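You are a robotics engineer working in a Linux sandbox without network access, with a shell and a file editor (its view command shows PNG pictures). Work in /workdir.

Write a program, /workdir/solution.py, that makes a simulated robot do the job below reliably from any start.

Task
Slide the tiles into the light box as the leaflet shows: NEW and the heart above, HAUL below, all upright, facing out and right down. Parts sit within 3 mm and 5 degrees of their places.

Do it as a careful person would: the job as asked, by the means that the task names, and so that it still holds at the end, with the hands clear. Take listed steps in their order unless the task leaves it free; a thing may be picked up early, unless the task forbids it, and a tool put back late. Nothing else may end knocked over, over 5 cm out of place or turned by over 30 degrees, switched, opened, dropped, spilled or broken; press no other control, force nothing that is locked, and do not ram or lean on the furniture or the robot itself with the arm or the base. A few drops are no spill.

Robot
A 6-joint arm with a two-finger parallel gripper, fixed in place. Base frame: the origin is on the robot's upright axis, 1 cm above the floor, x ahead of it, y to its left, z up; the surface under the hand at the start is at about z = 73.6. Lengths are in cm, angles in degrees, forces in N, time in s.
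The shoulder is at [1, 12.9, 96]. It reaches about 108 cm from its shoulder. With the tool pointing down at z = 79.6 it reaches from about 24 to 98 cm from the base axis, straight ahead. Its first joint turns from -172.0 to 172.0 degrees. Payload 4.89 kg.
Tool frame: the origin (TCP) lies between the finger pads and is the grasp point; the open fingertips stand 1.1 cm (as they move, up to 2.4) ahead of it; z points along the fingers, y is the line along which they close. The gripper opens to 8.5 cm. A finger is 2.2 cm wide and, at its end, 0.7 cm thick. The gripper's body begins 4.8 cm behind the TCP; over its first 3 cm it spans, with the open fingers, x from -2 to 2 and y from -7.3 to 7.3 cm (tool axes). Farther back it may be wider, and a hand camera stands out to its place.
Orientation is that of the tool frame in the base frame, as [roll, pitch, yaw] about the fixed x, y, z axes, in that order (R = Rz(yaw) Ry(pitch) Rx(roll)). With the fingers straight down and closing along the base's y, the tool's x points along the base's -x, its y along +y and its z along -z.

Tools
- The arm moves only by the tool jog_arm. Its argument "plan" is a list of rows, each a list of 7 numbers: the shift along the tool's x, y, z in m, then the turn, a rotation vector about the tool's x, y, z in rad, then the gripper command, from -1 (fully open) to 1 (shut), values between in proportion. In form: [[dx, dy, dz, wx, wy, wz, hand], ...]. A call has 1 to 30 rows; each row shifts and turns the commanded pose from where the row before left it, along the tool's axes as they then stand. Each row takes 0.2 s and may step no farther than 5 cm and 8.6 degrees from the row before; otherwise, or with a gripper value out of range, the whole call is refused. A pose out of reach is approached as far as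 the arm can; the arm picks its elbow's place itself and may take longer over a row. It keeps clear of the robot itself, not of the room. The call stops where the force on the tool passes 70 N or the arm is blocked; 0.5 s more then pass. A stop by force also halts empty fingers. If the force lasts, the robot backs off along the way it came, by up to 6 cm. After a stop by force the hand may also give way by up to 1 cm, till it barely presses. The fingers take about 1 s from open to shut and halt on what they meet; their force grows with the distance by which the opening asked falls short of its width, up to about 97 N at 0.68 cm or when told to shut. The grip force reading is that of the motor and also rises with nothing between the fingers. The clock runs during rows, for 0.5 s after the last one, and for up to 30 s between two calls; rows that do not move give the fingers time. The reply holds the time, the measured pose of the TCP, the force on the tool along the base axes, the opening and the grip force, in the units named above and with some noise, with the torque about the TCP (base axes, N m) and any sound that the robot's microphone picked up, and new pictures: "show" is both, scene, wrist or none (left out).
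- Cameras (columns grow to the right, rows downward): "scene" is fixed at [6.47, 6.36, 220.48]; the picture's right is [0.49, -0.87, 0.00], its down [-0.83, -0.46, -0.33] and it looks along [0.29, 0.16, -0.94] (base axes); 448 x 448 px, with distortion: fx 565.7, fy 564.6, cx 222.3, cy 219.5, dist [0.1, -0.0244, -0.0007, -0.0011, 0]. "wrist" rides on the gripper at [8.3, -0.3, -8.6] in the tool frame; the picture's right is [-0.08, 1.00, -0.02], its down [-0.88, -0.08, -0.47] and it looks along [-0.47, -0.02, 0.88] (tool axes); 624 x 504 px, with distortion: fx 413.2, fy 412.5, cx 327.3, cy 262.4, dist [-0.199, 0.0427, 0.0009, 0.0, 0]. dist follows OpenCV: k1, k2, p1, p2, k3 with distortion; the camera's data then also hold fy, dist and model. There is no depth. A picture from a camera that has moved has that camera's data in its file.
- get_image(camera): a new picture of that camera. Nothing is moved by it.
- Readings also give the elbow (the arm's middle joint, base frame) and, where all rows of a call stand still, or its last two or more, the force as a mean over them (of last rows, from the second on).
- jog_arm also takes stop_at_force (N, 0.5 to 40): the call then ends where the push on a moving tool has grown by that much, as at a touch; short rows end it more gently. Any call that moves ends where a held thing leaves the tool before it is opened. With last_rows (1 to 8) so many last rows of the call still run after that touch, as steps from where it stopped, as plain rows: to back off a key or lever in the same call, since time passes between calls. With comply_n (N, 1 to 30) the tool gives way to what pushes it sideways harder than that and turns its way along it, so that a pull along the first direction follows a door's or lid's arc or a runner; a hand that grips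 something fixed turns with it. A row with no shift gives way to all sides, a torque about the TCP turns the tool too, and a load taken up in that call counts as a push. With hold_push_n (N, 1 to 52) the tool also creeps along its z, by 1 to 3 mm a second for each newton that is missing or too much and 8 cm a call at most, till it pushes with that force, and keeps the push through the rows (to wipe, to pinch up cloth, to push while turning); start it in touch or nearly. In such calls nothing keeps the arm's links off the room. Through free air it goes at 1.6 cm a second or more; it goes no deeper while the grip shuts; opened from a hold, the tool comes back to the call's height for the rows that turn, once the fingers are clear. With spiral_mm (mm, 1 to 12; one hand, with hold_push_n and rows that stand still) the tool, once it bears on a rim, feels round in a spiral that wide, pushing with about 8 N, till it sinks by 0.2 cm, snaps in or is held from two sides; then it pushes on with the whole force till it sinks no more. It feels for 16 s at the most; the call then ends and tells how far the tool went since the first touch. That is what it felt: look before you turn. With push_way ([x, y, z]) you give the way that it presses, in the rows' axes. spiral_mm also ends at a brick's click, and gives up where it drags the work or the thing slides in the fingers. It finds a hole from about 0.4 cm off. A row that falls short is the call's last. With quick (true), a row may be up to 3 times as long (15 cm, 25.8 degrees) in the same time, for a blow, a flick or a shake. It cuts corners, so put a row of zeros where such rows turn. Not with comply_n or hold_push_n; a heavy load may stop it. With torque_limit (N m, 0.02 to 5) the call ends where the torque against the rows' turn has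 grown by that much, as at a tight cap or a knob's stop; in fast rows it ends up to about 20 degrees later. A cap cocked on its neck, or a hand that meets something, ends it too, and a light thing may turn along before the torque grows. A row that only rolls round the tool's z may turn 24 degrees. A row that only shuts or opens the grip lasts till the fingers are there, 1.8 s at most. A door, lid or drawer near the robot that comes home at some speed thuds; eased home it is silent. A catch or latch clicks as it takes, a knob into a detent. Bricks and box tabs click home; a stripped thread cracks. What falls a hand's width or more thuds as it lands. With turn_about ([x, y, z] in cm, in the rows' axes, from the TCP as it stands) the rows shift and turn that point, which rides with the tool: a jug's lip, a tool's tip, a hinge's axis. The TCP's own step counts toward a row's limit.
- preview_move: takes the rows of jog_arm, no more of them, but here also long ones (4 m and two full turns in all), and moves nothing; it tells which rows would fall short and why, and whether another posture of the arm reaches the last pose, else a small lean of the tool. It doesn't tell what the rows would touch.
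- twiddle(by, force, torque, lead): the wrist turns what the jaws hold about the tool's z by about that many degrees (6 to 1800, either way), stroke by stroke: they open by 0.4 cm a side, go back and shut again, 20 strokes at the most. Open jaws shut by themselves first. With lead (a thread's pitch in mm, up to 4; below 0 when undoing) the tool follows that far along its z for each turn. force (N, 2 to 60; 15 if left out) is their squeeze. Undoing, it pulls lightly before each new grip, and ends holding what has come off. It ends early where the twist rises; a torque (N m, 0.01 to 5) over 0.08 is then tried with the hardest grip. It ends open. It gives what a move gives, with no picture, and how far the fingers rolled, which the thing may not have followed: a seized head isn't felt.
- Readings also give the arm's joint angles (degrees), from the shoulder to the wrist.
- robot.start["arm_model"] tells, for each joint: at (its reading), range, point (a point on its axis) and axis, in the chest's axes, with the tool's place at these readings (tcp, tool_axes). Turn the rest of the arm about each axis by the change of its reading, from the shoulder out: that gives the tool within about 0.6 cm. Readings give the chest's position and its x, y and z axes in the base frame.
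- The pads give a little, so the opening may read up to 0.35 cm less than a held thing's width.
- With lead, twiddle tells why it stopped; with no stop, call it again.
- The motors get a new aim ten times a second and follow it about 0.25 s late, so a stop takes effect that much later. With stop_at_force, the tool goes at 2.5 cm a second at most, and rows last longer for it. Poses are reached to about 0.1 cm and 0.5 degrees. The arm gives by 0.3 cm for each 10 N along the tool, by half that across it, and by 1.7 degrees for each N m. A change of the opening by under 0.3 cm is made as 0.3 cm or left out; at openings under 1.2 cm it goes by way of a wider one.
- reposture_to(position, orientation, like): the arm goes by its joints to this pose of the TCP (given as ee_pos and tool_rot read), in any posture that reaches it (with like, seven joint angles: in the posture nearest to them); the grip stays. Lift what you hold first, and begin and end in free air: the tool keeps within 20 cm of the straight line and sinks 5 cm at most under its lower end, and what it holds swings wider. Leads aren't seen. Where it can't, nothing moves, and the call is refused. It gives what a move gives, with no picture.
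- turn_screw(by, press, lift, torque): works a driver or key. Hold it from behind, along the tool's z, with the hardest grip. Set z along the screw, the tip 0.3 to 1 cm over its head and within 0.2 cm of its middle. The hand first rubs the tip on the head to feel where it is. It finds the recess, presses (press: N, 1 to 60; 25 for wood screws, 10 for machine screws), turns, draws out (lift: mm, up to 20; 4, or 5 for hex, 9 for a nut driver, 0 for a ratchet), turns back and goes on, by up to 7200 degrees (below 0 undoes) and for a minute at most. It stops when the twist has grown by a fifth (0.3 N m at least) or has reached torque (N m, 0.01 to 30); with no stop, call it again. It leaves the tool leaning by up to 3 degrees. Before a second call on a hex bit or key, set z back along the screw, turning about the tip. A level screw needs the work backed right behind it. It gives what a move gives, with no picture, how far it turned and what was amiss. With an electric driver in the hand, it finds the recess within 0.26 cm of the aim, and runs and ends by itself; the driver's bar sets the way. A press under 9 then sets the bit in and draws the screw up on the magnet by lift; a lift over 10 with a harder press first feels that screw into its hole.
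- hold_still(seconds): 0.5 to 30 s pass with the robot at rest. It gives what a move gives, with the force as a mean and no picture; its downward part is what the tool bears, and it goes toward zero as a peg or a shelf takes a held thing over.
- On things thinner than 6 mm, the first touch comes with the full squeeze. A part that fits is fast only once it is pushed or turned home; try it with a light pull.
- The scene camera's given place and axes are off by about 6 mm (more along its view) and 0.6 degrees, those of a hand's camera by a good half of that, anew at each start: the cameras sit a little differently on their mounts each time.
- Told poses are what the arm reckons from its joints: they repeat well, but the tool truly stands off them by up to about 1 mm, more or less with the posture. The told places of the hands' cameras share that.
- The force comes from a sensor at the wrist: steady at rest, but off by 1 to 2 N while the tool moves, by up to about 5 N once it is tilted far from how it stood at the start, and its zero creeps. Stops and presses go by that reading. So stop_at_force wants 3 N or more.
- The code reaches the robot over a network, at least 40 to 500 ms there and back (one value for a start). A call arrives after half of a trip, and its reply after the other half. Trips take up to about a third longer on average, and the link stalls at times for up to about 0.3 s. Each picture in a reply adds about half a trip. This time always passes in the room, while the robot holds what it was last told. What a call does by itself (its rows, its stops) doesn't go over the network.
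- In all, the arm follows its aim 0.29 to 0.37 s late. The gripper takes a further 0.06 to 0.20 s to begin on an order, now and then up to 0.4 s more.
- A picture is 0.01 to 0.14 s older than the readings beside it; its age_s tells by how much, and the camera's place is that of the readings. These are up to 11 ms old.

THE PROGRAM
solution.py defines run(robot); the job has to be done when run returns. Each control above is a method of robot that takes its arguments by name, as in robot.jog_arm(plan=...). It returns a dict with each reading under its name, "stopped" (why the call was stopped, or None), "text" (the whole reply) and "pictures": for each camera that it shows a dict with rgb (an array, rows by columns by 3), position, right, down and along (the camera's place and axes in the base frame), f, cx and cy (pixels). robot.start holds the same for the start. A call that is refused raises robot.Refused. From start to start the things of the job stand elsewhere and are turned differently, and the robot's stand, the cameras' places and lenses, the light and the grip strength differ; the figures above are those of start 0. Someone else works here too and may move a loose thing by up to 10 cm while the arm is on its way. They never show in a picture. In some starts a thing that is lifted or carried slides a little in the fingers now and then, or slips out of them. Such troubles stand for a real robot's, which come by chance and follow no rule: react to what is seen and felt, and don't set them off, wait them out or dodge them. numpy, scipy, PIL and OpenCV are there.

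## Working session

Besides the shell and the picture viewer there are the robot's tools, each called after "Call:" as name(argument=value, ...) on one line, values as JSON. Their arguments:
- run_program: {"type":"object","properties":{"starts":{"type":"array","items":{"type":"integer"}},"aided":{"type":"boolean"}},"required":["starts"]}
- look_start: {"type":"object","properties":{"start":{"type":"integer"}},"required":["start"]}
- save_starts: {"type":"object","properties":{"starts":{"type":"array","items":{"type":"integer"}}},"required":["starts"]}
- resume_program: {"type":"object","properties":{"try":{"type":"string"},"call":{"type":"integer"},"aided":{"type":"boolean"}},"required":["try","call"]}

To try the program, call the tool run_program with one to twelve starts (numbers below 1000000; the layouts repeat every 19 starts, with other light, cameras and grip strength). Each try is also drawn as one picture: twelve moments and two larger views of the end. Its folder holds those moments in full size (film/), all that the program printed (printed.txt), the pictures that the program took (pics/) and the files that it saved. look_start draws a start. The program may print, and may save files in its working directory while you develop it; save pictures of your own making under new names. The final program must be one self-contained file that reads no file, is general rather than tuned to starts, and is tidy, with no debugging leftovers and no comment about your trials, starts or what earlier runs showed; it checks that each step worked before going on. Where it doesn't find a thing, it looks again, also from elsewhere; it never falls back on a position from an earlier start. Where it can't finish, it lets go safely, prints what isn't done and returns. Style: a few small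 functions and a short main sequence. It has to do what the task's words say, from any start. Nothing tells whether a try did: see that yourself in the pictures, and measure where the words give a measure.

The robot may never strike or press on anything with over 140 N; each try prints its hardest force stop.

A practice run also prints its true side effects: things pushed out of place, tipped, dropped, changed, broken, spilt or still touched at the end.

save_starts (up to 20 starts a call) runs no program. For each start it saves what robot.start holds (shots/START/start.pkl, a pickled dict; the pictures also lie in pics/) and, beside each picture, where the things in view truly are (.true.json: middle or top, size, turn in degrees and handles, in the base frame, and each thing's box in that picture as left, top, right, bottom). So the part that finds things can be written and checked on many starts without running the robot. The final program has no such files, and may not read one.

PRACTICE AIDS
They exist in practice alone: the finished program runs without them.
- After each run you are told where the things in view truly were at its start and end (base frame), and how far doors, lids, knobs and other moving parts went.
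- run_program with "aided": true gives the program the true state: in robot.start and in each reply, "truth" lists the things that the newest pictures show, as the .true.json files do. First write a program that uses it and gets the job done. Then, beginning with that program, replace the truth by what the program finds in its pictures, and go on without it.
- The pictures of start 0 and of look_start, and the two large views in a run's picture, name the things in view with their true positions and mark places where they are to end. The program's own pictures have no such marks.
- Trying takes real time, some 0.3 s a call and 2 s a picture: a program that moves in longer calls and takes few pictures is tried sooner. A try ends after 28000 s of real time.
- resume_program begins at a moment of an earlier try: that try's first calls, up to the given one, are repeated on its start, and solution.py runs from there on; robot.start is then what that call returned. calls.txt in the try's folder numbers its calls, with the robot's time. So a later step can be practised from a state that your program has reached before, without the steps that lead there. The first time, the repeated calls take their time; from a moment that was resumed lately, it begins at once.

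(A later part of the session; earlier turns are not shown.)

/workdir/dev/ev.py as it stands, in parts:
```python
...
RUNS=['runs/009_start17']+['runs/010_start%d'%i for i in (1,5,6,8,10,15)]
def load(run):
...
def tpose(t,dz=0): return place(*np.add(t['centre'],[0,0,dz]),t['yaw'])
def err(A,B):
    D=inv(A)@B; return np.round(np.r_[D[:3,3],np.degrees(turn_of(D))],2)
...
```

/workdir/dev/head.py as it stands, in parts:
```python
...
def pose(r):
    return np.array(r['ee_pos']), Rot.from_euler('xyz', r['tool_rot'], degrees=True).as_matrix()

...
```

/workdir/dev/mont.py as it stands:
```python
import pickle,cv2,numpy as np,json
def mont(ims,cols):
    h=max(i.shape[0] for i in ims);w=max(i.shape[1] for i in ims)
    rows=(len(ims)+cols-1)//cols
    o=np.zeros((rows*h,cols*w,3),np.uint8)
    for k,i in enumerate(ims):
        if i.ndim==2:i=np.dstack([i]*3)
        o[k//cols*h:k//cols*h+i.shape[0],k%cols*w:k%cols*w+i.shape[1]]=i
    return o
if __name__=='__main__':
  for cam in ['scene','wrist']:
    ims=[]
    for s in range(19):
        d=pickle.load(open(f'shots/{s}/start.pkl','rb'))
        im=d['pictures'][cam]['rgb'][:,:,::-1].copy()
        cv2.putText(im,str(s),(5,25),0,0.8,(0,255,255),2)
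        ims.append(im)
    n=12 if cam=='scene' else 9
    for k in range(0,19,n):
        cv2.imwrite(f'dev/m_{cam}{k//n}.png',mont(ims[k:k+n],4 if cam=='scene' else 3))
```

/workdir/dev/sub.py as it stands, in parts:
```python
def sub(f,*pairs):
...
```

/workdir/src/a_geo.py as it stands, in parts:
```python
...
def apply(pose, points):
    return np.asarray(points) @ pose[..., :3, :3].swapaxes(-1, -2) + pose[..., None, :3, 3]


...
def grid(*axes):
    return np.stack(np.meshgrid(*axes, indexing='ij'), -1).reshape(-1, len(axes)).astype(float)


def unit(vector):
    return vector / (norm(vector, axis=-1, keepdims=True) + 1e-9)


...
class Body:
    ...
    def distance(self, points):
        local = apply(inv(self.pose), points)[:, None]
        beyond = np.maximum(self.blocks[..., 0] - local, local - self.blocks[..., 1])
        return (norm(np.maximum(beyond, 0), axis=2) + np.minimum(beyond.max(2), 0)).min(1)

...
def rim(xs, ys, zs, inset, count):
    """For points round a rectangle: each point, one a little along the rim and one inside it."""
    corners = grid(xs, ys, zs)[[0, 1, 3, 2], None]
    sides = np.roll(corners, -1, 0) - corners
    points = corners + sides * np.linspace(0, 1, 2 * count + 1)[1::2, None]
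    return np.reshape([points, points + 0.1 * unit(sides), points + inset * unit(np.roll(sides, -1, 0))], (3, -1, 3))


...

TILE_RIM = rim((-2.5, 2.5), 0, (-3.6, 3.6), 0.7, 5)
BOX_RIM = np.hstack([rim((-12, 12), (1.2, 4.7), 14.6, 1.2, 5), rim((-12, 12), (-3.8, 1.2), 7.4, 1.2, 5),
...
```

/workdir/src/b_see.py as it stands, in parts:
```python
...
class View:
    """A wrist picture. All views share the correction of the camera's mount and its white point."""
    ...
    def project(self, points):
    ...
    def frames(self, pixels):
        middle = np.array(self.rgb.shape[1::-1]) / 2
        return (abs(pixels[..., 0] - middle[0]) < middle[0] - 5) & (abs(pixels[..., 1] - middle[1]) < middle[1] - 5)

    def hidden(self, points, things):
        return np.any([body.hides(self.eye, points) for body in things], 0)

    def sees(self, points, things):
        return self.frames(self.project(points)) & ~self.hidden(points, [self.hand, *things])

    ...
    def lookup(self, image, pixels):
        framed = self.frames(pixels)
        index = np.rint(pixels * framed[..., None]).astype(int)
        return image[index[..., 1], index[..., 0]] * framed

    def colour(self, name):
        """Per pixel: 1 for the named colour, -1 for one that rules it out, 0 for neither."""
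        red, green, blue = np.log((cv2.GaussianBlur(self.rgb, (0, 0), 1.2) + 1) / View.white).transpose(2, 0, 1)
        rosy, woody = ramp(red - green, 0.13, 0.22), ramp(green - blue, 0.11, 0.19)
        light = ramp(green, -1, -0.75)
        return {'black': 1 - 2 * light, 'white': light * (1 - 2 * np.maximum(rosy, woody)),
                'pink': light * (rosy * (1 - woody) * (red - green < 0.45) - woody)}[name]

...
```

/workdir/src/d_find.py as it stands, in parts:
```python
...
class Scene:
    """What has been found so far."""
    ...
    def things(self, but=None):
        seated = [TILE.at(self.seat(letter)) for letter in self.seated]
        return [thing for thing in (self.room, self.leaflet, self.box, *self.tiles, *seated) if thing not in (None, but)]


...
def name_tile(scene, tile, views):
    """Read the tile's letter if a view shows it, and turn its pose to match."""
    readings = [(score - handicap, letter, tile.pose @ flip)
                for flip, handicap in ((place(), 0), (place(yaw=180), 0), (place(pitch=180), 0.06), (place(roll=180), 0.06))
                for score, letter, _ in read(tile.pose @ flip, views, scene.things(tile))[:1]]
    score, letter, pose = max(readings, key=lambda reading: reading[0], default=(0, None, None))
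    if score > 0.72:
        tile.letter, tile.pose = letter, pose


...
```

```bash
cd /workdir && cat dev/aided.py; cat dev/ev.py dev/f1.py dev/sub.py dev/sh2.py
```

```text
import cv2, pickle
import numpy as np
from scipy.spatial.transform import Rotation

UP = np.array([0, 0, 1.])
def rot(axis, a): return Rotation.from_euler(axis, a, degrees=True).as_matrix()
def wrap(a): return (a + 180) % 360 - 180
def bearing(v): return np.degrees(np.arctan2(v[1], v[0]))
def heading(a): return rot('z', a)[:, 0]
def tool(yaw, tilt=0): return rot('z', yaw) @ rot('y', -tilt) @ np.diag([-1., 1, -1])

class Arm:
    def __init__(s, robot):
        s.robot, s.grip, s.log = robot, -1., []
        m, chest = robot.start['arm_model'], np.array(robot.start['chest position'])
        k = [i for i, r in enumerate(m['range']) if r[1] > r[0]]
        s.k = k
        s.at, s.range, s.axes = (np.array(m[key])[k] for key in ('at', 'range', 'axis'))
        s.points, s.tcp, s.frame = np.array(m['point'])[k] + chest, m['tcp'] + chest, np.array(m['tool_axes']).T
        s.T = {}; s.range[1,0] = -23
        s.read(robot.start, 'start')
        s.aim = s.p, s.R
        s.eye = s.R.T @ (robot.start['pictures']['wrist']['position'] - s.p)
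    def read(s, r, tag):
        s.last, s.p, s.R = r, np.array(r['ee_pos']), rot('xyz', r['tool_rot'])
        s.q = np.array(r['joint angles'])[s.k]
        r['tag'] = tag; s.log.append(r)
        for t in r.get('truth', []) if r['pictures'] else []:
            o = s.T.get(t['name'])
            if 'yaw' not in t: continue
            if t['name'] == getattr(s, 'held', None):
                print('      held', np.round(s.R.T @ (t['centre'] - s.p), 2), t['tilt'], t['yaw'], t['centre'])
            elif o and (np.abs(np.subtract(o['centre'], t['centre'])).max() > .15 or abs(o['yaw']-t['yaw'])>1): print('      MOVED', t['name'], o['centre'], o['yaw'], '->', t['centre'], t['yaw'], t['tilt'])
            s.T[t['name']] = t
    def fk(s, q):
        R, t, P, A = np.eye(3), np.zeros(3), [], []
        for p, a, d in zip(s.points, s.axes, np.radians(q - s.at)):
            P.append(R @ p + t); A.append(R @ a)
            Q = cv2.Rodrigues(a * d)[0]
            t, R = t + R @ (p - Q @ p), R @ Q
        return R @ s.tcp + t, R @ s.frame, np.array(P), np.array(A)
    def ik(s, p, R):
        q = np.array([bearing(p) - 10, 10, 85, 95, 90, wrap(bearing(p) - 10 - bearing(R[:, 1]) + 90)])
        for _ in range(30):
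            x, Q, P, A = s.fk(q)
            e = np.r_[(p - x) / 30, Rotation.from_matrix(R @ Q.T).as_rotvec()]
            if np.abs(e).max() < 1e-3:
                q[5] = wrap(q[5])
                return q if np.all((q > s.range[:, 0] + 10) & (q < s.range[:, 1] - 10)) else None
            J = np.c_[np.cross(A, x - P) / 30, A].T
            d = np.degrees(np.linalg.solve(J.T @ J + 1e-4 * np.eye(6), J.T @ e))
            q = q + d * min(1, 20 / np.abs(d).max()); q[2] = max(q[2], 5)
    def go(s, p, R, tag='', show=None, step=4, **kw):
        p0, R0 = s.aim
        q = s.ik(p, R)
        if q is None: print('NO IK', tag, p); return False
        spin = wrap(bearing(R[:, 1]) - bearing(R0[:, 1]))
        spin += 360 * round((q[0] - q[5] - s.q[0] + s.q[5] - spin) / 360)
        lean = Rotation.from_matrix(R0.T @ rot('z', -spin) @ R).as_rotvec()
        n = int(max(np.linalg.norm(p - p0) / step, np.hypot(spin, np.degrees(np.linalg.norm(lean))) / 7.5)) + 1
        Rs = [rot('z', spin * i / n) @ R0 @ Rotation.from_rotvec(lean * i / n).as_matrix() for i in range(n + 1)]
        rows = [np.r_[a.T @ (p - p0) / n / 100, Rotation.from_matrix(a.T @ b).as_rotvec(), s.grip].tolist() for a, b in zip(Rs, Rs[1:])]
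        rows += [[0] * 6 + [s.grip]] * 2
        for i in range(0, len(rows), 30):
            r = s.robot.jog_arm(plan=rows[i:i + 30], **({'show': show} if show and i + 30 >= len(rows) else {}), **kw)
            r['stopped'] = r['stopped'] or r.get('out of reach, approached as far as the arm can')
            if r['stopped']: break
        Q = rot('xyz', r['tool_rot'])
        print(r['t'], tag, np.round(p, 1), np.round(r['ee_pos'] - p, 2), np.round(np.degrees(Rotation.from_matrix(R.T @ Q).as_rotvec()), 1), r['wrist_force'], r['gripper_width'], (r['stopped'] or '')[:150], r.get('sound', ''))
        s.read(r, tag)
        s.aim = (s.p, s.R) if r['stopped'] else (p, R)
        return not r['stopped']
    def jaws(s, w, tag='', show=None):
        s.grip = float(1 - 2 * w / 8.5)
        s.read(s.robot.jog_arm(plan=[[0] * 6 + [s.grip]] * 2, **({'show': show} if show else {})), tag)
        print(s.last['t'], 'jaws', tag, s.last['gripper_width'], s.last['wrist_force'], s.last.get('sound', ''))
    def inward(s, p, R):
        for k in range(40):
            x = p - .5 * k * heading(bearing(p))
            if s.ik(x, R) is not None: return x
        return p
    def travel(s, p, R, z, tag='', show=None):
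        p0, R0 = s.aim
        if p0[2] < z - 1: s.go(s.inward(np.r_[p0[:2], z], R0), R0, 'up')
        if max(np.hypot(*p[:2]), np.hypot(*p0[:2])) > 85 and min(-R[2,2], -R0[2,2]) < .99:
            mid = 74 * heading(bearing(p if np.hypot(*p[:2]) > 85 else p0) + 5) + z * UP
            s.go(mid, R0, 'mid'); s.go(mid, R, 'turn')
        if p[2] < z - 1: s.go(s.inward(np.r_[p[:2], z], R), R, 'over')
        return s.go(p, R, tag, show)
    def view(s, X, az, polar, d, yaw=None, tilt=None):
        cam = X - d * np.sin(np.radians(polar)) * heading(az) + d * np.cos(np.radians(polar)) * UP
        R = tool(az if yaw is None else yaw, polar - 15 if tilt is None else tilt)
        return cam - R @ s.eye, R

def run(robot):
    a = Arm(robot)
    try: job(a)
    finally: pickle.dump(a.log, open('log.pkl', 'wb'))

def job(a):
    T = a.T
    for az in (85, 67, 49, 31, 13):
        a.go(51 * heading(az) + [6, 0, 109], tool(az, 18), 'arc', 'wrist')
    ts = [t for n, t in T.items() if n.endswith('tile')]; ys = [(t['yaw'] + 90) % 180 - 90 for t in ts]; yd = max(ys, key=ys.count); z0 = ts[0]['foot_top_z'][0]
    uv = np.array([t['centre'] for t in ts]) @ rot('z', yd); left = uv[:, 0] < uv[:, 0].mean()
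    bd = {'centre': rot('z', yd) @ [uv[:, 0].min() + 43, max(uv[left, 1].max() + 4.4, uv[~left, 1].max() - 3.5), 0]}; print('board', bd, yd); a.log[0]['board'] = (bd['centre'] + z0 * UP, yd)
    D = lambda *x: np.r_[bd['centre'][:2], z0] + rot('z', yd) @ x
    def P(*x):
        b = T['light box']; return np.array(b['centre']) - 7.3 * UP + rot('z', b['yaw']) @ x
    yb = T['light box']['yaw']
    for az, polar, d in ((90, 35, 30), (160, 35, 28), (90, 0, 27), (20, 35, 28)):
        a.go(*a.view(P(0, 0, 9), yb + az, polar, d), 'box', 'wrist')
    for u in (-35, 36):
        a.go(*a.view(D(u, -3, 4), yd + 90, 32, 38), 'front', 'wrist')
    for u in (26, 14):
        R = Rotation.from_rotvec(np.radians(12) * heading(yd)).as_matrix() @ tool(yd - 30, 20)
        a.travel(a.inward(D(u, 13, 25) - R @ a.eye, R), R, z0 + 24, 'back', 'wrist')
    a.go(D(10, -8, 30), R)
    for u, v, az in ((-33, -4.5, -60),):
        a.travel(*a.view(D(u, v, 3.6), yd + az, 27 if az < -50 else 38, 24 if az < -50 else 26, tilt=0 if az < -50 else 10), z0 + 26, 'back', 'wrist')
    for i, name in enumerate('n e w * h a u l'.split()):
        name = 'heart tile' if name == '*' else f'letter {name} tile'
        print('=====', name)
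        a.grip = .45
        for k in range(3):
            t = T[name]; top = np.array(t['centre']) + 3.6 * UP
            ty = t['yaw']; yaw = ty if heading(ty) @ heading(yd) > 0 else ty + 180
            opts = [(yaw, 0, 0)] + [(yaw + 180, -k, 1) for k in (20, 25, 30, 35, 40, 45)]
            for y, tilt, off in opts:
                R = tool(y, tilt); tip = top - 1.5 * UP + off * heading(y); p = tip - 2.4 * R[:, 2]
                if a.ik(p + 3 * UP, R) is not None: break
            a.travel(a.inward(p + 7 * UP, R), R, z0 + 28 if k == 0 else z0 + 15, 'hover ' + name, 'wrist')
            if T[name]['centre'] == t['centre']: break
        a.go(p + 2.3 * UP, R, 'near', 'wrist', step=2)
        a.go(p, R, 'down', None, step=.5, stop_at_force=6)
        a.held = name
        a.jaws(0, 'grasp', 'wrist')
        if a.last['gripper_width'] < .1:
            a.jaws(2.3); a.held = None; continue
        a.go(p + 3 * UP, R, 'lift', step=1)
        a.go(a.inward(p + 9 * UP, R), R, 'lift', 'wrist', step=2)
        flip = wrap(y - ty)
        if tilt:
            spot = D(22, -23, -.9) + 5.7 * UP
            a.travel(spot - 2.4 * R[:, 2] + UP, R, z0 + 19, 'stage', 'wrist')
            a.go(spot - 2.4 * R[:, 2] - .6 * UP, R, 'setdown', step=.15, stop_at_force=4)
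            a.jaws(1.2, 'loosen', 'wrist')
            R = tool(y)
            a.go(spot - off * heading(y) + 2.4 * UP, R, 'pivot', 'wrist', step=.3)
            a.jaws(0, 'regrasp', 'wrist')
        x, (sy, sz) = (i % 4 - 1.5) * 5.7, ((.92, 14.6), (-4.08, 7.4))[i // 4]
        for k in range(2):
            R = tool(T['light box']['yaw'] + flip)
            a.travel(P(x, sy, 27), R, z0 + 27, 'above', 'wrist' if k == 0 else None)
        a.go(P(x, sy, sz + 9), R, 'mouth', 'wrist', step=2)
        ok = False
        for dx, dy in ((0, 0), (0, -.12), (0, .12), (.2, 0), (-.2, 0)):
            if a.last['gripper_width'] < .1: break
            if dx or dy: a.go(P(x + dx, sy + dy, sz + 8.6), R, 'retry')
            ok = a.go(P(x + dx, sy + dy, sz + 7.1), R, 'enter', step=.2, stop_at_force=10)
            if ok: break
        if ok: a.go(P(x + dx, sy + dy + .04, sz + 8.1 - (5.0 if i < 4 else 2.4)), R, 'slide', 'wrist', step=.4, stop_at_force=10)
        a.held = None
        a.jaws(1.2, 'release')
        a.go(P(x, sy, 27), R, 'leave', 'wrist', step=2)
    a.grip = -1
    a.go(*a.view(P(0, 0, 9), T['light box']['yaw'] + 90, 35, 30), 'final', 'both')
import sys,pickle,time,glob,types
sys.path[:0]=['/workdir/src','/workdir/dev']
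from d_find import *
import d_find
from mont import mont
RUNS=['runs/009_start17']+['runs/010_start%d'%i for i in (1,5,6,8,10,15)]
def load(run):
    L=pickle.load(open('/workdir/'+run+'/log.pkl','rb')); vs=[]; T={}
    arm=Arm(types.SimpleNamespace(start=L[0]),Scene())
    for i,r in enumerate(L):
        if 'ee_pos' in r: arm.note(r)
        if 'wrist' in r['pictures']:
            for t in r.get('truth',[]):
                if 'yaw' in t: T[t['name']]=t
            v=View(r['pictures']['wrist'],arm.hand(arm.width).at(arm.pose)); v.tag=r['tag']; v.T=dict(T); v.r=r; v.i=i; vs.append(v)
    View.mount=np.eye(4)
    px=np.concatenate([v.rgb[::4,::4].reshape(-1,3) for v in vs[1:6]])
    View.white=np.median(px[px.min(1)>=np.percentile(px.min(1),94)],0)
    return vs
def draw(v,bodies,others=[],sc=1,allp=False):
    im=cv2.resize(v.lens['rgb'][...,::-1],None,fx=sc,fy=sc,interpolation=cv2.INTER_CUBIC)
    for b in bodies:
        P=apply(b.pose,b.points if allp else b.outline(v.eye)[0])
        if not len(P): continue
        ok=v.sees(P,[o for o in others if o is not b])
        for u in v.project(P[ok]): cv2.circle(im,tuple(np.int32(((u+.5)*sc-.5)*16)),14,(0,255,0),-1,cv2.LINE_AA,4)
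    im=im[::-1,::-1].copy(); cv2.putText(im,'%s %s'%(v.i,v.tag),(5,20),0,.6,(0,255,255),1); return im
def tpose(t,dz=0): return place(*np.add(t['centre'],[0,0,dz]),t['yaw'])
def err(A,B):
    D=inv(A)@B; return np.round(np.r_[D[:3,3],np.degrees(turn_of(D))],2)
np.set_printoptions(suppress=True,linewidth=170,precision=2,legacy='1.25')
from ev import *
for run in (sys.argv[1:] or RUNS):
    vs=load(run); sc=Scene(); t0=time.time()
    arc=vs[1:6]; close=[v for v in vs if v.tag=='box']; fr=[v for v in vs if v.tag=='front']; bk=[v for v in vs if v.tag=='back']
    import os; cf='/workdir/dev/cache_'+run[5:]
    if os.path.exists(cf):
        View.mount,a,b,c=pickle.load(open(cf,'rb')); sc.room,sc.leaflet,sc.box=ROOM.at(a),LEAFLET.at(b),BOX.at(c); find_fixtures=lambda *a:0
    else: find_fixtures=d_find.find_fixtures
    find_fixtures(sc,arc); box=sc.box; l0=sc.leaflet.pose; r0=sc.room.pose
    fit(box,arc+close,[],(1,1,1,3,1,1),(24,16,10,6,3,2),True)
    find_fixtures(sc,arc+close); sc.box=box
    print(run,err(tpose(close[0].T['light box'],-7.3),box.pose),[round(support(box,[v],[]),2) for v in close],'leaf',err(sc.room.pose,sc.leaflet.pose),err(l0,sc.leaflet.pose)[:3],err(r0,sc.room.pose)[:3],round(time.time()-t0))
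    log=[]; pickle.dump((View.mount,sc.room.pose,sc.leaflet.pose,sc.box.pose),open(cf,'wb'))
    def m(scene,tile,views,m0=measure):
        ok=m0(scene,tile,views); log.append((int(min(norm(tpose(t)[:3,3]-tile.pose[:3,3]) for t in close[0].T.values())<.6),round(support(tile,views,scene.things(tile)+[RACKS.at(scene.room.pose)]),2)))
        if not log[-1][0] and ok: print('      ghost',log[-1],err(sc.room.pose,tile.pose),sum(len(v.match(tile,sc.things(),3)[3]) for v in views))
        return ok
    d_find.measure=m
    find_tiles(sc,arc+close+fr,apply(sc.room.pose,grid(np.arange(-58,58,.7),np.arange(-40,17,.7),6)),place(yaw=np.arange(0,180,15)))
    T={n:tpose(t) for n,t in (fr or close)[-1].T.items() if 'tile' in n}
    print('  ',len(sc.tiles),log,round(time.time()-t0)); out=[]
    for t in sc.tiles:
        name_tile(sc,t,arc+close+fr+bk)
        n=min(T,key=lambda n:norm(T[n][:3,3]-t.pose[:3,3])); R=read(t.pose,arc+close+fr+bk,sc.things(t)); R2=[r for r in R if r[1]!=R[0][1]]
        e=err(T[n],t.pose)
        out.append('%s=%s %.2f/%.2f d%.2f a%.0f'%(n.split()[-2],t.letter,R[0][0] if R else 0,R2[0][0] if R else 0,norm(e[:3]),norm(e[3:])))
    print('  ',' | '.join(out))
def sub(f,*pairs):
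    f='/workdir/'+f; s=open(f).read()
    for a,b in zip(pairs[::2],pairs[1::2]):
        if isinstance(a,tuple):
            i=s.index(a[0]); j=s.index(a[1],i+1) if a[1] else len(s); s=s[:i]+b+s[j:]
        else:
            assert s.count(a)==1,(s.count(a),a); s=s.replace(a,b)
    open(f,'w').write(s)
import sys,cv2,pickle,re
sys.path.insert(0,'/workdir/dev')
from mont import mont
out,run,cols,sc,pat=sys.argv[1:6]
ims=[]
for i,r in enumerate(pickle.load(open(run+'/log.pkl','rb'))):
    if 'wrist' in r['pictures'] and (re.match(pat,r['tag']) or str(i) in pat.split(',')):
        im=r['pictures']['wrist']['rgb'][::-1,::-1,::-1].copy()
        im=cv2.resize(im,None,fx=float(sc),fy=float(sc),interpolation=cv2.INTER_AREA)
        cv2.putText(im,f"{i} {r['tag']}",(5,20),0,0.5,(0,255,255),1);ims.append(im)
cv2.imwrite(out,mont(ims,int(cols)))
```

View /workdir/start0/pics/000_scene.png

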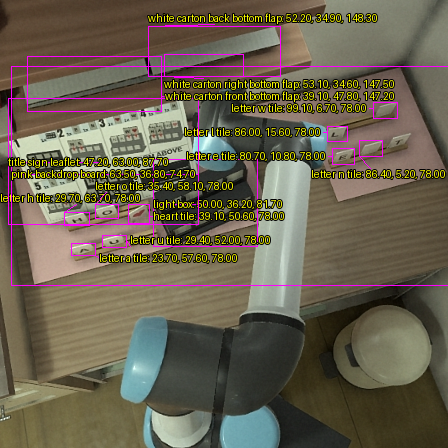

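```bash
cd /workdir && python3 dev/sh2.py dev/a.png runs/010_start5 4 0.7 'arc|box|front|back'
```

```text
(no output)
```

View /workdir/dev/a.png

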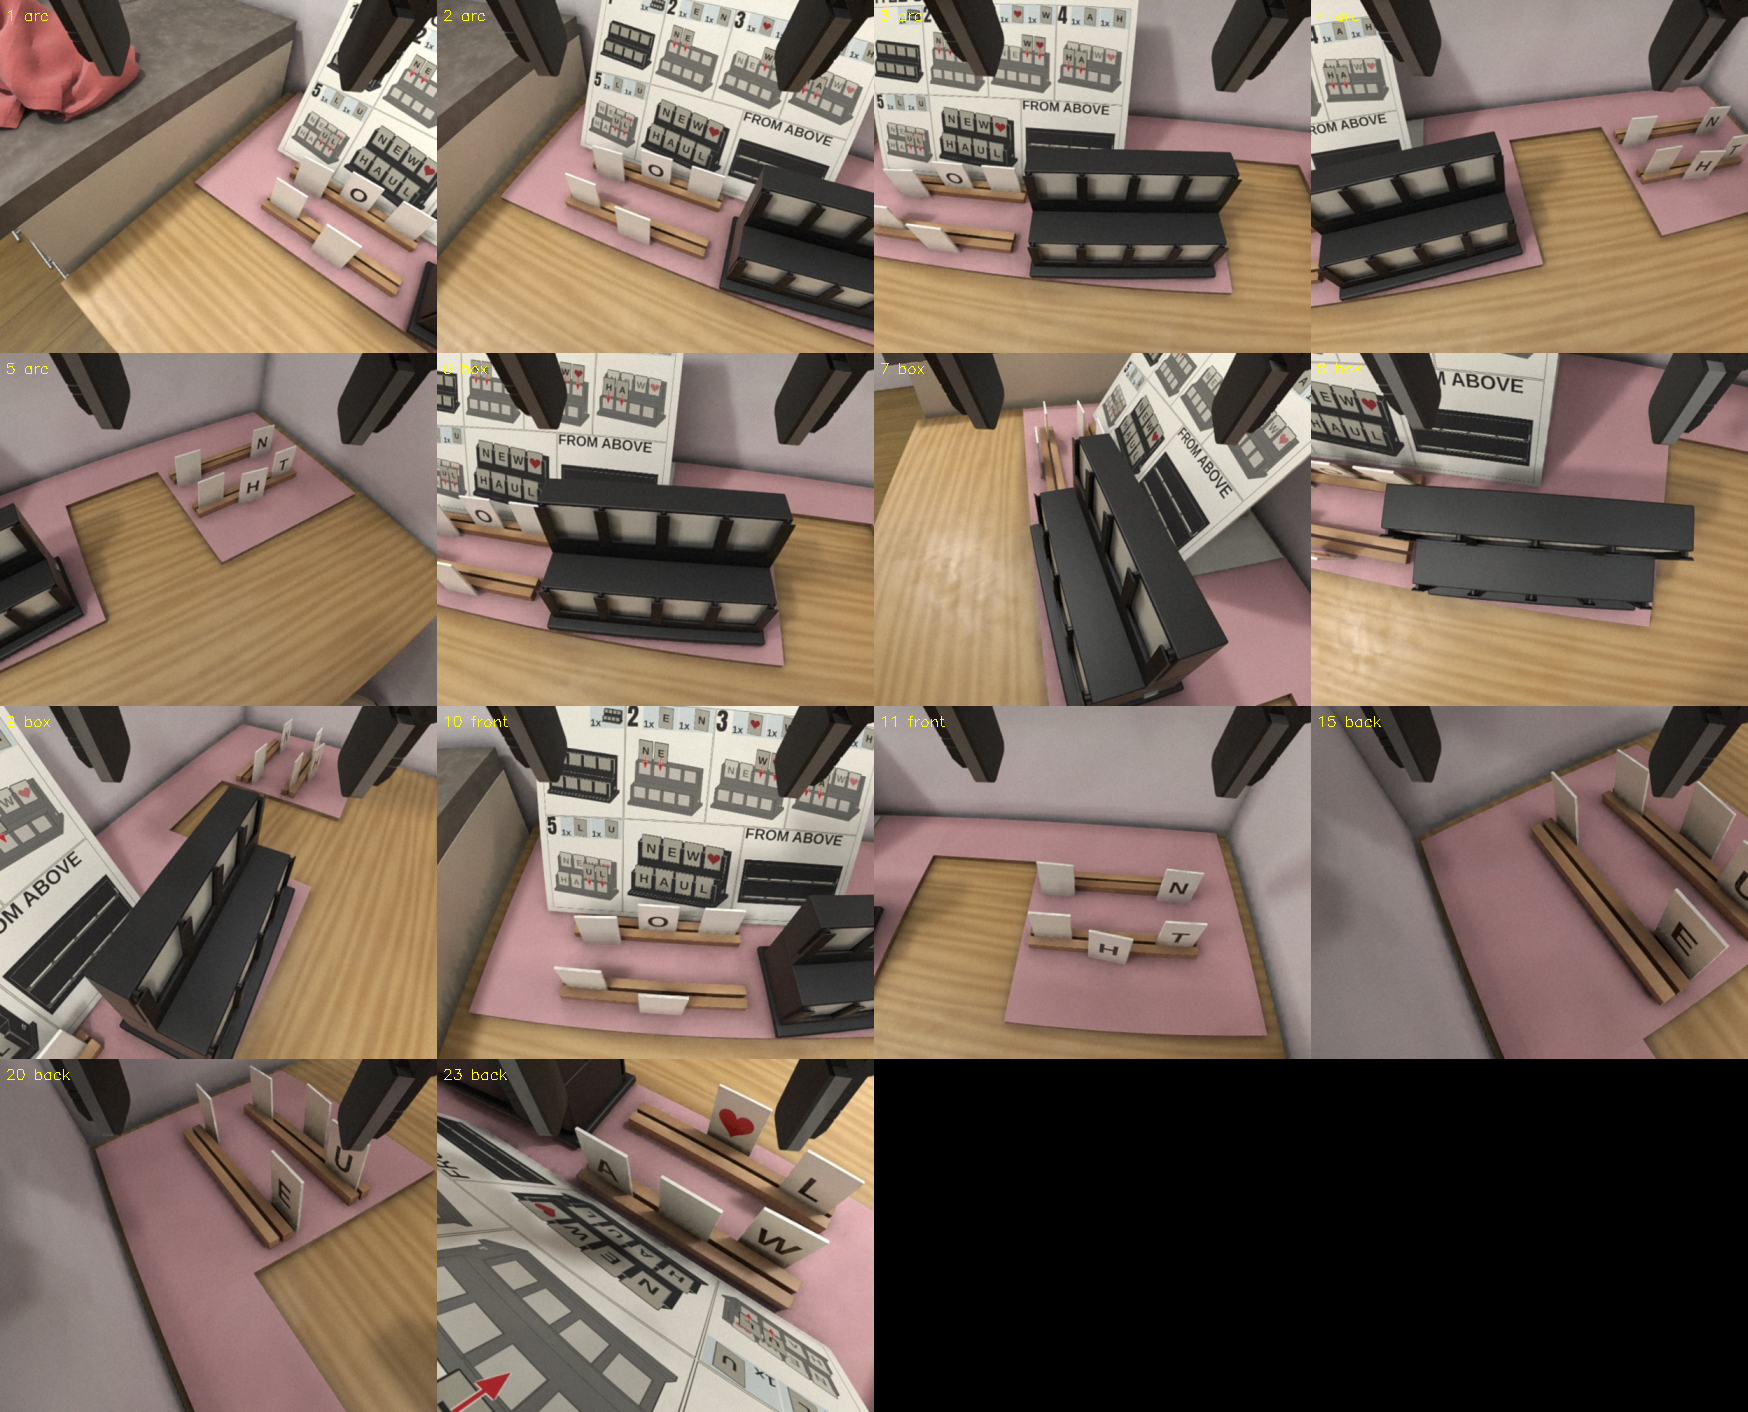

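```bash
cd /workdir && cat > dev/f4.py <<'EOF'
from ev import *
for run in (sys.argv[1:] or RUNS):
    vs=load(run); sc=Scene()
    arc=vs[1:6]; close=[v for v in vs if v.tag=='box']; fr=[v for v in vs if v.tag=='front']
    View.mount,a,b,c=pickle.load(open('/workdir/dev/cache_'+run[5:],'rb')); sc.room,sc.leaflet,sc.box=ROOM.at(a),LEAFLET.at(b),BOX.at(c)
    views=arc+close+fr
    T={n:tpose(t) for n,t in (fr or close)[-1].T.items() if 'tile' in n}
    maps=[(v,v.colour('white'),v.edges(3)) for v in views]
    print(run)
    for n,P in T.items():
        pts=apply(P,grid((-.35,0,.35),(-.35,0,.35),2.4))
        votes=np.array([v.sees(pts,sc.things())*v.lookup(w,v.project(pts)) for v,w,e in maps])
        ok=(votes.sum(0)>.9)&((votes<-.5).sum(0)<=len(views)//6)
        per=[]
        points=apply(P[None],TILE_RIM[:,None])
        for v,tint,edges in maps:
            shown=v.frames(v.project(points[0])).mean(1)*~v.hidden(P[None,:3,3],sc.things())
            on,beside,within=v.project(points)
            edge=-(v.lookup(edges,on)*(unit(beside-on)@(1,-1j))**2).real
            inside=v.lookup(tint,within)
            if shown[0]>0: per.append('%.2f(%.1f)'%((inside*np.where(inside>0,edge,.3)).mean(),inside.mean()))
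        print('  ',n.split()[-2],err(sc.room.pose,P)[[0,1,2]],ok.sum(),'leaf %.1f'%sc.leaflet.distance(pts).min(),' '.join(per))
EOF
cd dev && python3 f4.py
```

```text
runs/009_start17
   n [-42.91  -4.49   3.72] 9 leaf 4.3 0.02(0.3) 0.06(0.3) 0.01(0.1) 0.13(0.3) 0.12(0.2)
   e [-42.95 -12.98   3.72] 9 leaf 11.6 0.05(0.3) 0.06(0.3) -0.03(-0.1) 0.26(0.8) 0.02(0.1)
   w [30.62  3.51  3.72] 9 leaf 39.2 0.05(0.4) 0.02(0.3) 0.03(0.4) 0.12(0.6) 0.12(0.6) -0.00(0.0) -0.03(-0.1) 0.03(0.1) 0.08(0.5) 0.07(0.3) 0.08(0.4)
   heart [38.82 -8.34  3.72] 9 leaf 48.0 0.24(0.9) 0.22(0.8) 0.17(0.7) 0.24(0.8) 0.27(0.6) 0.34(0.8) 0.24(0.9)
   h [46.55  3.55  3.72] 9 leaf 55.2 -0.08(-0.0) 0.03(0.3) 0.09(0.4) -0.02(0.0) 0.06(0.4) 0.11(0.4)
   a [30.56 -6.47  3.72] 9 leaf 39.6 -0.05(-0.1) 0.08(0.3) 0.04(0.3) 0.20(0.5) 0.09(0.4) 0.01(-0.0) 0.11(0.3) 0.27(0.4) -0.04(-0.1) 0.12(0.3) 0.09(0.3)
   u [-34.88 -13.     3.72] 9 leaf 11.6 0.07(0.3) 0.10(0.3) 0.12(0.3) 0.20(0.5) 0.31(0.6)
   l [-26.9   -4.52   3.72] 9 leaf 4.3 0.03(0.3) 0.09(0.3) 0.14(0.3) -0.01(-0.1) 0.00(0.0) 0.11(0.3) 0.17(0.3) -0.00(-0.1)
   o [-34.9   -4.43   3.72] 9 leaf 4.2 0.07(0.3) 0.13(0.3) 0.13(0.3) 0.15(0.4) 0.20(0.4)
   t [46.64 -6.44  3.72] 9 leaf 55.6 0.03(0.3) 0.01(0.3) 0.13(0.5) 0.15(0.6) 0.22(0.5) 0.08(0.3) 0.13(0.5)
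runs/010_start1
   n [38.35 -6.56  3.7 ] 9 leaf 47.4 0.23(0.8) 0.07(0.4) 0.07(0.4)
   e [-43.15 -13.05   3.7 ] 9 leaf 11.6 0.07(0.3) 0.07(0.3) 0.23(0.6) -0.03(-0.1) 0.02(0.2) 0.19(0.5)
   w [-43.14  -4.52   3.7 ] 9 leaf 4.3 0.02(0.3) 0.02(0.3) 0.15(0.4) -0.00(-0.1) 0.22(0.6) -0.01(-0.0) 0.12(0.3)
   heart [45.56  1.75  3.7 ] 9 leaf 54.3 0.18(0.9) 0.21(0.8) 0.23(0.9)
   h [-27.15  -4.57   3.7 ] 9 leaf 4.2 0.04(0.3) 0.04(0.3) 0.12(0.3) 0.17(0.3) 0.00(0.0) 0.36(0.7) 0.11(0.2) 0.12(0.3)
   a [-36.15 -15.55   3.7 ] 9 leaf 13.7 0.26(1.0) 0.28(1.0) 0.40(1.0) 0.28(0.9) 0.35(1.0) 0.19(0.4) 0.41(1.0)
   u [30.32  3.52  3.7 ] 9 leaf 39.0 0.00(0.2) 0.07(0.5) 0.08(0.4) 0.06(0.4)
   l [32.31 -8.72  3.7 ] 9 leaf 41.7 0.39(1.0) 0.41(0.8) 0.29(1.0)
   o [-35.17  -4.59   3.7 ] 9 leaf 4.3 0.10(0.3) 0.10(0.3) 0.15(0.3) 0.19(0.3) 0.28(0.4) 0.13(0.3)
   t [46.3  -6.49  3.7 ] 9 leaf 55.3 0.11(0.5) 0.39(1.0) 0.13(0.4)
runs/010_start5
   n [47.36  1.38  3.69] 9 leaf 56.0 0.21(0.8) 0.25(1.0) 0.21(0.9) 0.32(1.0)
   e [30.13  1.2   3.69] 9 leaf 38.8 0.31(1.0) 0.27(1.0) 0.36(1.0) 0.30(1.0)
   w [-42.22  -6.43   3.69] 9 leaf 6.0 0.28(1.0) 0.25(1.0) 0.25(1.0) 0.12(0.4) 0.17(0.8) 0.34(1.0)
   heart [-34.02 -14.93   3.69] 9 leaf 13.3 0.34(1.0) 0.37(1.0) 0.46(1.0) 0.33(0.7) 0.17(0.2) -0.04(-0.1) 0.49(1.0)
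   h [37.76 -8.6   3.69] 9 leaf 47.1 0.37(1.0) 0.34(1.0) 0.18(0.7) 0.39(1.0)
   a [-26.94  -4.37   3.69] 9 leaf 4.2 0.10(0.4) 0.21(0.7) 0.29(0.8) 0.15(0.4) 0.54(0.9) 0.15(0.4) 0.23(0.7)
   u [30.52 -6.47  3.69] 9 leaf 39.7 0.20(0.5) 0.17(0.5) 0.30(0.7) 0.20(0.6)
   l [-42.96 -12.84   3.69] 9 leaf 11.5 0.26(0.8) 0.29(0.9) 0.17(0.6) 0.15(0.4) 0.38(1.0)
   o [-34.95  -4.39   3.69] 9 leaf 4.2 0.19(0.4) 0.26(0.7) 0.30(0.9) 0.21(0.6) 0.35(0.7) 0.29(0.8)
   t [46.53 -6.44  3.69] 9 leaf 55.5 0.11(0.5) 0.16(0.6) 0.29(0.9) 0.23(0.6)
runs/010_start6
   n [38.46 -6.48  3.69] 9 leaf 47.6 -0.01(0.1) 0.15(0.3) 0.08(0.2) 0.18(0.5)
   e [-35.02 -15.24   3.69] 6 leaf 13.6 0.37(1.0) 0.37(1.0) 0.54(1.0) 0.18(0.3) 0.41(0.8) 0.06(-0.1) 0.02(-0.0) 0.49(1.0)
   w [28.72 -8.68  3.69] 9 leaf 38.3 0.32(0.9) 0.34(1.0) 0.17(0.3) 0.41(1.0)
   heart [-27.11  -4.51   3.69] 9 leaf 4.2 0.07(0.3) 0.08(0.3) 0.16(0.3) 0.24(0.3) 0.21(0.3) 0.29(0.5) 0.16(0.3)
   h [-43.02 -12.97   3.69] 9 leaf 11.6 0.10(0.3) 0.11(0.3) 0.14(0.3) 0.02(0.1) 0.07(0.1) -0.03(-0.1) 0.23(0.4)
   a [30.39  3.57  3.69] 9 leaf 39.1 -0.05(-0.1) -0.03(-0.1) 0.12(0.3) 0.09(0.4) 0.15(0.5) 0.17(0.5)
   u [-43.09  -4.49   3.69] 9 leaf 4.3 0.08(0.3) 0.06(0.3) 0.17(0.3) -0.02(-0.1) 0.11(0.2) -0.01(-0.0) 0.16(0.3)
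   l [48.35  3.57  3.69] 9 leaf 57.1 0.01(0.2) 0.11(0.5) 0.12(0.5) 0.20(0.6)
   o [-35.1   -4.5    3.69] 9 leaf 4.3 0.17(0.3) 0.16(0.3) 0.18(0.3) 0.07(0.1) 0.21(0.3) 0.26(0.3) 0.18(0.3)
   t [46.45 -6.49  3.69] 9 leaf 55.5 0.12(0.4) 0.14(0.4) 0.23(0.5)
runs/010_start8
   n [38.53 -6.43  3.75] 9 leaf 47.5 0.14(0.3) 0.08(0.3) 0.05(0.2) 0.13(0.5)
   e [-42.97  -4.56   3.75] 9 leaf 4.3 0.13(0.3) 0.12(0.3) 0.09(0.3) 0.13(0.3)
   w [-27.02  -4.5    3.75] 9 leaf 4.1 0.11(0.3) 0.20(0.3) 0.16(0.2) 0.17(0.2) 0.14(0.4)
   heart [-34.39 -15.8    3.75] 8 leaf 13.9 0.47(1.0) 0.66(1.0) -0.07(-0.2) 0.00(0.0) 0.45(1.0)
   h [30.52  3.57  3.75] 9 leaf 39.1 0.07(0.5) 0.09(0.4) 0.06(0.4) 0.11(0.5) 0.10(0.5)
   a [29.8  -8.93  3.75] 9 leaf 39.3 0.13(0.4) 0.33(1.0) 0.29(1.0) 0.36(1.0) 0.34(1.0)
   u [-42.94 -13.06   3.75] 9 leaf 11.6 0.08(0.3) 0.20(0.4) -0.08(-0.3) 0.18(0.4)
   l [46.46  3.63  3.75] 9 leaf 55.1 0.06(0.6) 0.04(0.4) 0.12(0.5) 0.12(0.6)
   t [46.54 -6.44  3.75] 9 leaf 55.5 0.08(0.3) 0.09(0.4) 0.17(0.4) 0.17(0.5)
   o [-34.96  -4.57   3.75] 9 leaf 4.2 0.16(0.3) 0.20(0.3) 0.19(0.3) 0.00(0.0) 0.15(0.3)
runs/010_start10
   n [-26.96  -6.98   3.6 ] 9 leaf 6.4 0.27(1.0) 0.26(1.0) 0.29(1.0) 0.18(0.7) 0.41(1.0) 0.40(1.0)
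   e [30.5  -6.48  3.6 ] 9 leaf 39.6 0.12(0.3) 0.06(0.3) 0.16(0.3) 0.11(0.3)
   w [-43.04 -12.97   3.6 ] 9 leaf 11.6 0.06(0.3) 0.06(0.3) 0.09(0.3) 0.12(0.3) 0.18(0.3)
   heart [-34.76 -15.47   3.6 ] 9 leaf 13.8 0.37(1.0) 0.37(1.0) 0.49(1.0) 0.25(0.4) 0.15(0.3) 0.02(0.0) 0.48(1.0)
   h [30.35  0.96  3.6 ] 9 leaf 39.0 0.27(1.0) 0.18(1.0) 0.33(0.9) 0.26(1.0)
   a [-43.01  -4.41   3.6 ] 9 leaf 4.2 0.02(0.3) 0.04(0.3) 0.12(0.3) -0.02(-0.1) 0.25(0.6) 0.14(0.3)
   u [38.49 -6.49  3.6 ] 9 leaf 47.5 0.09(0.3) 0.05(0.3) -0.04(-0.2) 0.12(0.3)
   l [46.85  1.55  3.6 ] 9 leaf 55.5 0.28(1.0) 0.20(1.0) 0.25(0.8) 0.28(1.0)
   o [-35.02  -4.42   3.6 ] 9 leaf 4.2 0.12(0.3) 0.12(0.3) 0.17(0.3) 0.17(0.3) 0.10(0.2) 0.16(0.3)
   t [46.48 -6.5   3.6 ] 9 leaf 55.5 -0.00(0.2) 0.04(0.4) 0.00(0.0) 0.18(0.5)
runs/010_start15
   n [-43.12  -4.63   3.74] 9 leaf 4.5 0.14(0.3) 0.15(0.3) -0.03(-0.1) 0.10(0.3) 0.17(0.3)
   e [-27.11  -4.52   3.74] 9 leaf 4.3 0.14(0.3) 0.14(0.3) 0.19(0.3) -0.01(-0.0) 0.16(0.3)
   w [30.34 -6.47  3.74] 9 leaf 39.5 0.12(0.3) 0.09(0.3) -0.00(-0.0) 0.17(0.4) 0.09(0.3)
   heart [-43.08 -13.1    3.74] 9 leaf 11.8 0.11(0.3) 0.13(0.3) 0.14(0.2) 0.17(0.3)
   h [-35.11 -13.07   3.74] 9 leaf 11.8 0.11(0.3) 0.16(0.3) 0.04(0.1) 0.14(0.2) 0.12(0.3)
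   a [29.5   1.09  3.74] 9 leaf 38.1 0.18(0.5) 0.20(0.8) 0.14(0.3) 0.33(0.7) 0.27(0.9)
   u [46.39  3.59  3.74] 9 leaf 55.1 0.12(0.6) 0.06(0.4) 0.09(0.3) 0.10(0.5)
   l [38.56 -8.82  3.74] 9 leaf 48.0 0.30(0.9) 0.27(1.0) 0.14(0.6) 0.35(1.0)
   o [-35.15  -4.61   3.74] 9 leaf 4.4 0.16(0.3) 0.17(0.3) 0.20(0.3) 0.21(0.3) 0.14(0.3)
   t [46.42 -6.44  3.74] 9 leaf 55.4 0.10(0.8) 0.10(0.7) 0.17(0.5) 0.18(0.5)
```

```bash
cd /workdir && python3 - <<'EOF'
import sys; sys.path.insert(0,'dev')
from sub import sub
sub('src/a_geo.py',"TILE_RIM = rim((-2.5, 2.5), 0, (-3.6, 3.6), 0.7, 5)","TILE_RIM = rim((-2.5, 2.5), 0, (-0.8, 3.6), 0.7, 5)[:, :15]  # without the foot, which a rack may hide")
sub('src/d_find.py',"score > 0.72","score > 0.8")
sub('dev/f1.py',"log.append((int(min(norm(tpose(t)[:3,3]-tile.pose[:3,3]) for t in close[0].T.values())<.6)","log.append((int(min(norm(tpose(t)[:3,3]-tile.pose[:3,3]) for t in (fr or close)[-1].T.values())<.6)")
EOF
cd dev && (python3 f1.py runs/009_start17 runs/010_start1 runs/010_start5 runs/010_start6 > o1.txt & python3 f1.py runs/010_start8 runs/010_start10 runs/010_start15 > o2.txt; wait; cat o1.txt o2.txt)
```

```text
runs/009_start17 [-0.01  0.    0.   -0.15  0.61  0.4 ] [0.91, 0.93, 0.95, 0.95, 0.94, 0.95] leaf [-29.96  -2.39   0.67 -30.    -0.02  -0.08] [-0.  0.  0.] [-0.  0.  0.] 3
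      ghost (0, 0.69) [-1.28 -3.33  2.61  0.    0.   95.08] 9
   9 [(0, 0.6), (1, 0.94), (0, 0.56), (0, 0.69), (1, 0.9), (0, 0.49), (0, 0.54), (1, 0.94), (0, 0.38), (1, 0.86), (1, 0.86), (1, 0.89), (0, 0.05), (0, 0.52), (0, 0.15), (1, 0.9), (0, 0.4), (0, 0.37), (1, 0.81), (0, 0.0), (0, 0.53), (1, 0.84), (0, 0.48), (0, 0.54)] 37
   o=O 0.96/0.77 d0.15 a1 | u=U 0.96/0.78 d0.15 a0 | l=L 0.99/0.73 d0.14 a0 | n=N 0.95/0.80 d0.10 a2 | t=T 0.97/0.53 d0.17 a0 | a=None 0.00/0.00 d0.10 a1 | heart=heart 0.98/0.64 d0.17 a1 | e=E 0.94/0.76 d0.17 a4 | w=None 0.00/0.00 d0.14 a1
runs/010_start1 [ 0.14  0.09 -0.06  0.03 -0.18 -0.02] [0.89, 0.94, 0.94] leaf [-30.08  -2.39   0.84 -30.    -0.1   -0.37] [-0.  0.  0.] [0. 0. 0.] 2
      ghost (0, 0.78) [-51.96   1.28   1.8  -18.85  28.75 110.76] 38
   10 [(1, 0.93), (1, 0.81), (1, 0.94), (0, 0.54), (0, 0.33), (0, 0.5), (1, 0.89), (0, 0.53), (1, 0.97), (1, 0.95), (1, 0.91), (0, 0.51), (0, 0.25), (0, 0.55), (1, 0.85), (1, 0.9), (1, 0.9), (0, 0.23), (0, 0.78), (0, 0.53), (0, 0.33), (0, 0.5), (1, 0.91), (0, 0.54), (0, 0.39)] 24
   h=H 0.95/0.83 d0.10 a0 | a=A 0.98/0.66 d0.14 a0 | o=O 0.96/0.78 d0.14 a1 | w=W 0.93/0.59 d0.08 a2 | t=T 0.96/0.50 d0.22 a1 | l=L 0.96/0.70 d0.15 a0 | e=E 0.95/0.80 d0.05 a3 | heart=heart 0.98/0.63 d0.12 a0 | n=N 0.97/0.83 d0.07 a1 | u=U 0.95/0.75 d0.14 a0
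runs/010_start5 [-0.07 -0.   -0.04  0.01  0.03 -0.11] [0.8, 0.88, 0.92, 0.88] leaf [-30.03  -2.36   0.6  -30.    -0.02  -0.07] [ 0. -0.  0.] [ 0. -0.  0.] 2
      ghost (0, 0.65) [-56.82  17.6    2.6   -8.39 -14.51 119.21] 22
   10 [(1, 0.94), (1, 0.9), (1, 0.98), (1, 0.91), (1, 0.95), (1, 0.97), (0, 0.48), (1, 0.95), (1, 0.96), (0, 0.32), (1, 0.93), (0, 0.32), (0, 0.46), (1, 0.95), (0, 0.44), (0, 0.45), (0, 0.65), (0, 0.38), (0, 0.54), (0, 0.41), (0, 0.39), (0, 0.55), (0, 0.6), (0, 0.3), (0, 0.33)] 25
   a=A 0.96/0.63 d0.17 a0 | o=O 0.96/0.78 d0.28 a2 | e=E 0.96/0.77 d0.13 a0 | heart=heart 0.97/0.61 d0.14 a0 | h=H 0.97/0.85 d0.11 a0 | u=None 0.00/0.00 d0.13 a1 | w=W 0.93/0.59 d0.26 a2 | t=T 0.95/0.50 d0.16 a1 | l=L 0.98/0.71 d0.27 a2 | n=N 0.96/0.80 d0.10 a1
runs/010_start6 [ 0.05  0.01 -0.08  0.07 -0.    0.37] [0.81, 0.85, 0.94, 0.86] leaf [-30.1   -2.41   0.62 -30.    -0.08  -0.3 ] [0. 0. 0.] [-0.  0.  0.] 2
      ghost (0, 0.95) [-51.27   1.59   2.42 -21.13  25.04  96.48] 100
      ghost (0, 0.68) [  0.76 -14.25   1.73  -0.06  -6.45 178.88] 40
      ghost (0, 0.87) [-51.97   1.17   1.88 -16.41  28.12 111.71] 78
   10 [(1, 0.95), (1, 0.95), (0, 0.49), (1, 0.9), (1, 0.9), (1, 0.93), (1, 0.98), (1, 0.96), (0, 0.38), (0, 0.95), (1, 0.97), (1, 0.93), (1, 0.96), (0, 0.19), (0, 0.53), (0, 0.39), (0, 0.6), (0, 0.38), (0, 0.68), (0, 0.53), (0, 0.58), (0, 0.48), (0, 0.87), (0, 0.46), (0, 0.53)] 25
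   heart=heart 0.96/0.60 d0.05 a2 | o=O 0.96/0.79 d0.05 a2 | u=U 0.95/0.78 d0.07 a3 | e=E 0.95/0.79 d0.12 a0 | t=T 0.97/0.50 d0.06 a0 | h=H 0.95/0.83 d0.09 a3 | w=W 0.97/0.64 d0.07 a0 | a=A 0.98/0.66 d0.08 a0 | n=N 0.97/0.83 d0.07 a0 | l=L 0.82/0.58 d0.08 a1
runs/010_start8 [-0.03  0.01 -0.11 -0.05  0.09 -0.17] [0.81, 0.95, 0.9] leaf [-29.98  -2.42   0.88 -30.    -0.12  -0.43] [ 0. -0.  0.] [ 0. -0.  0.] 2
      ghost (0, 0.73) [-16.58 -13.83   3.09   0.     0.   168.42] 11
      ghost (0, 0.69) [ -4.57 -16.04   3.43  -0.41  -4.24 168.97] 48
      ghost (0, 0.67) [-10.37 -14.93   2.2    0.     0.   168.16] 8
   11 [(1, 0.91), (1, 0.93), (1, 0.87), (0, 0.5), (1, 0.98), (0, 0.39), (1, 0.91), (1, 0.97), (1, 0.89), (0, 0.51), (0, 0.46), (1, 0.93), (0, 0.41), (0, 0.41), (1, 0.9), (1, 0.93), (0, 0.73), (0, 0.58), (0, 0.44), (0, 0.27), (0, 0.49), (0, 0.35), (0, 0.69), (0, 0.43), (0, 0.67), (0, 0.43)] 23
   w=W 0.96/0.60 d0.13 a1 | o=O 0.95/0.77 d0.07 a3 | e=None 0.00/0.00 d0.04 a3 | a=None 0.00/0.00 d0.12 a0 | t=T 0.97/0.53 d0.14 a0 | n=N 0.96/0.82 d0.13 a0 | heart=None 0.00/0.00 d0.28 a0 | u=None 0.00/0.00 d0.10 a177 | h=H 0.96/0.83 d0.13 a0 | l=L 0.84/0.62 d0.22 a0 | w=None 0.00/0.00 d14.02 a168
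runs/010_start10 [-0.05  0.01 -0.05  0.05  0.08 -0.14] [0.73, 0.85, 0.94, 0.87] leaf [-30.03  -1.98   1.28 -30.    -0.02  -0.08] [0. 0. 0.] [0. 0. 0.] 2
      ghost (0, 0.67) [-30.32  -5.81   2.65   0.     0.   148.75] 178
      ghost (0, 0.95) [-30.78   0.39   2.89   6.49  14.82 174.32] 70
      ghost (0, 0.77) [   1.01  -11.85    3.27   -0.     -0.   -167.06] 26
   9 [(1, 0.88), (0, 0.52), (0, 0.46), (1, 0.92), (1, 0.88), (1, 0.87), (0, 0.52), (1, 0.94), (0, 0.56), (1, 0.95), (0, 0.29), (0, 0.0), (1, 0.84), (1, 0.89), (1, 0.91), (0, 0.55), (0, 0.67), (0, 0.47), (0, 0.54), (0, 0.06), (0, 0.95), (0, 0.77), (0, 0.28), (1, 0.84)] 25
   heart=None 0.77/0.51 d0.07 a2 | n=N 0.97/0.82 d0.13 a2 | o=O 0.96/0.78 d0.07 a2 | a=A 0.94/0.61 d0.17 a3 | e=E 0.96/0.76 d0.09 a0 | h=H 0.98/0.84 d0.09 a0 | w=W 0.94/0.57 d0.03 a2 | l=L 0.91/0.70 d0.11 a0 | u=U 0.96/0.78 d0.13 a1
runs/010_start15 [ 0.04  0.11 -0.11 -0.14  0.43 -0.42] [0.86, 0.94, 0.93] leaf [-30.04  -2.37   0.59 -30.    -0.04  -0.16] [-0.  0.  0.] [0. 0. 0.] 2
      ghost (0, 0.7) [-10.07 -16.21   2.54  -0.68  -6.12 167.29] 33
   10 [(1, 0.96), (1, 0.92), (1, 0.89), (0, 0.53), (1, 0.93), (1, 0.91), (0, 0.54), (0, 0.5), (1, 0.89), (1, 0.93), (1, 0.96), (0, 0.53), (1, 0.9), (0, 0.0), (1, 0.91), (0, 0.0), (0, 0.55), (0, 0.43), (0, 0.47), (0, 0.7), (0, 0.5), (0, 0.51), (0, 0.59), (0, 0.26), (0, 0.47)] 23
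   o=O 0.96/0.77 d0.17 a2 | e=E 0.95/0.75 d0.17 a0 | n=N 0.96/0.82 d0.13 a2 | heart=heart 0.97/0.60 d0.09 a2 | h=H 0.97/0.84 d0.18 a1 | a=A 0.97/0.64 d0.16 a0 | w=None 0.00/0.00 d0.21 a0 | l=L 0.98/0.71 d0.11 a1 | t=T 0.95/0.49 d0.16 a2 | u=U 0.96/0.78 d0.16 a1
```

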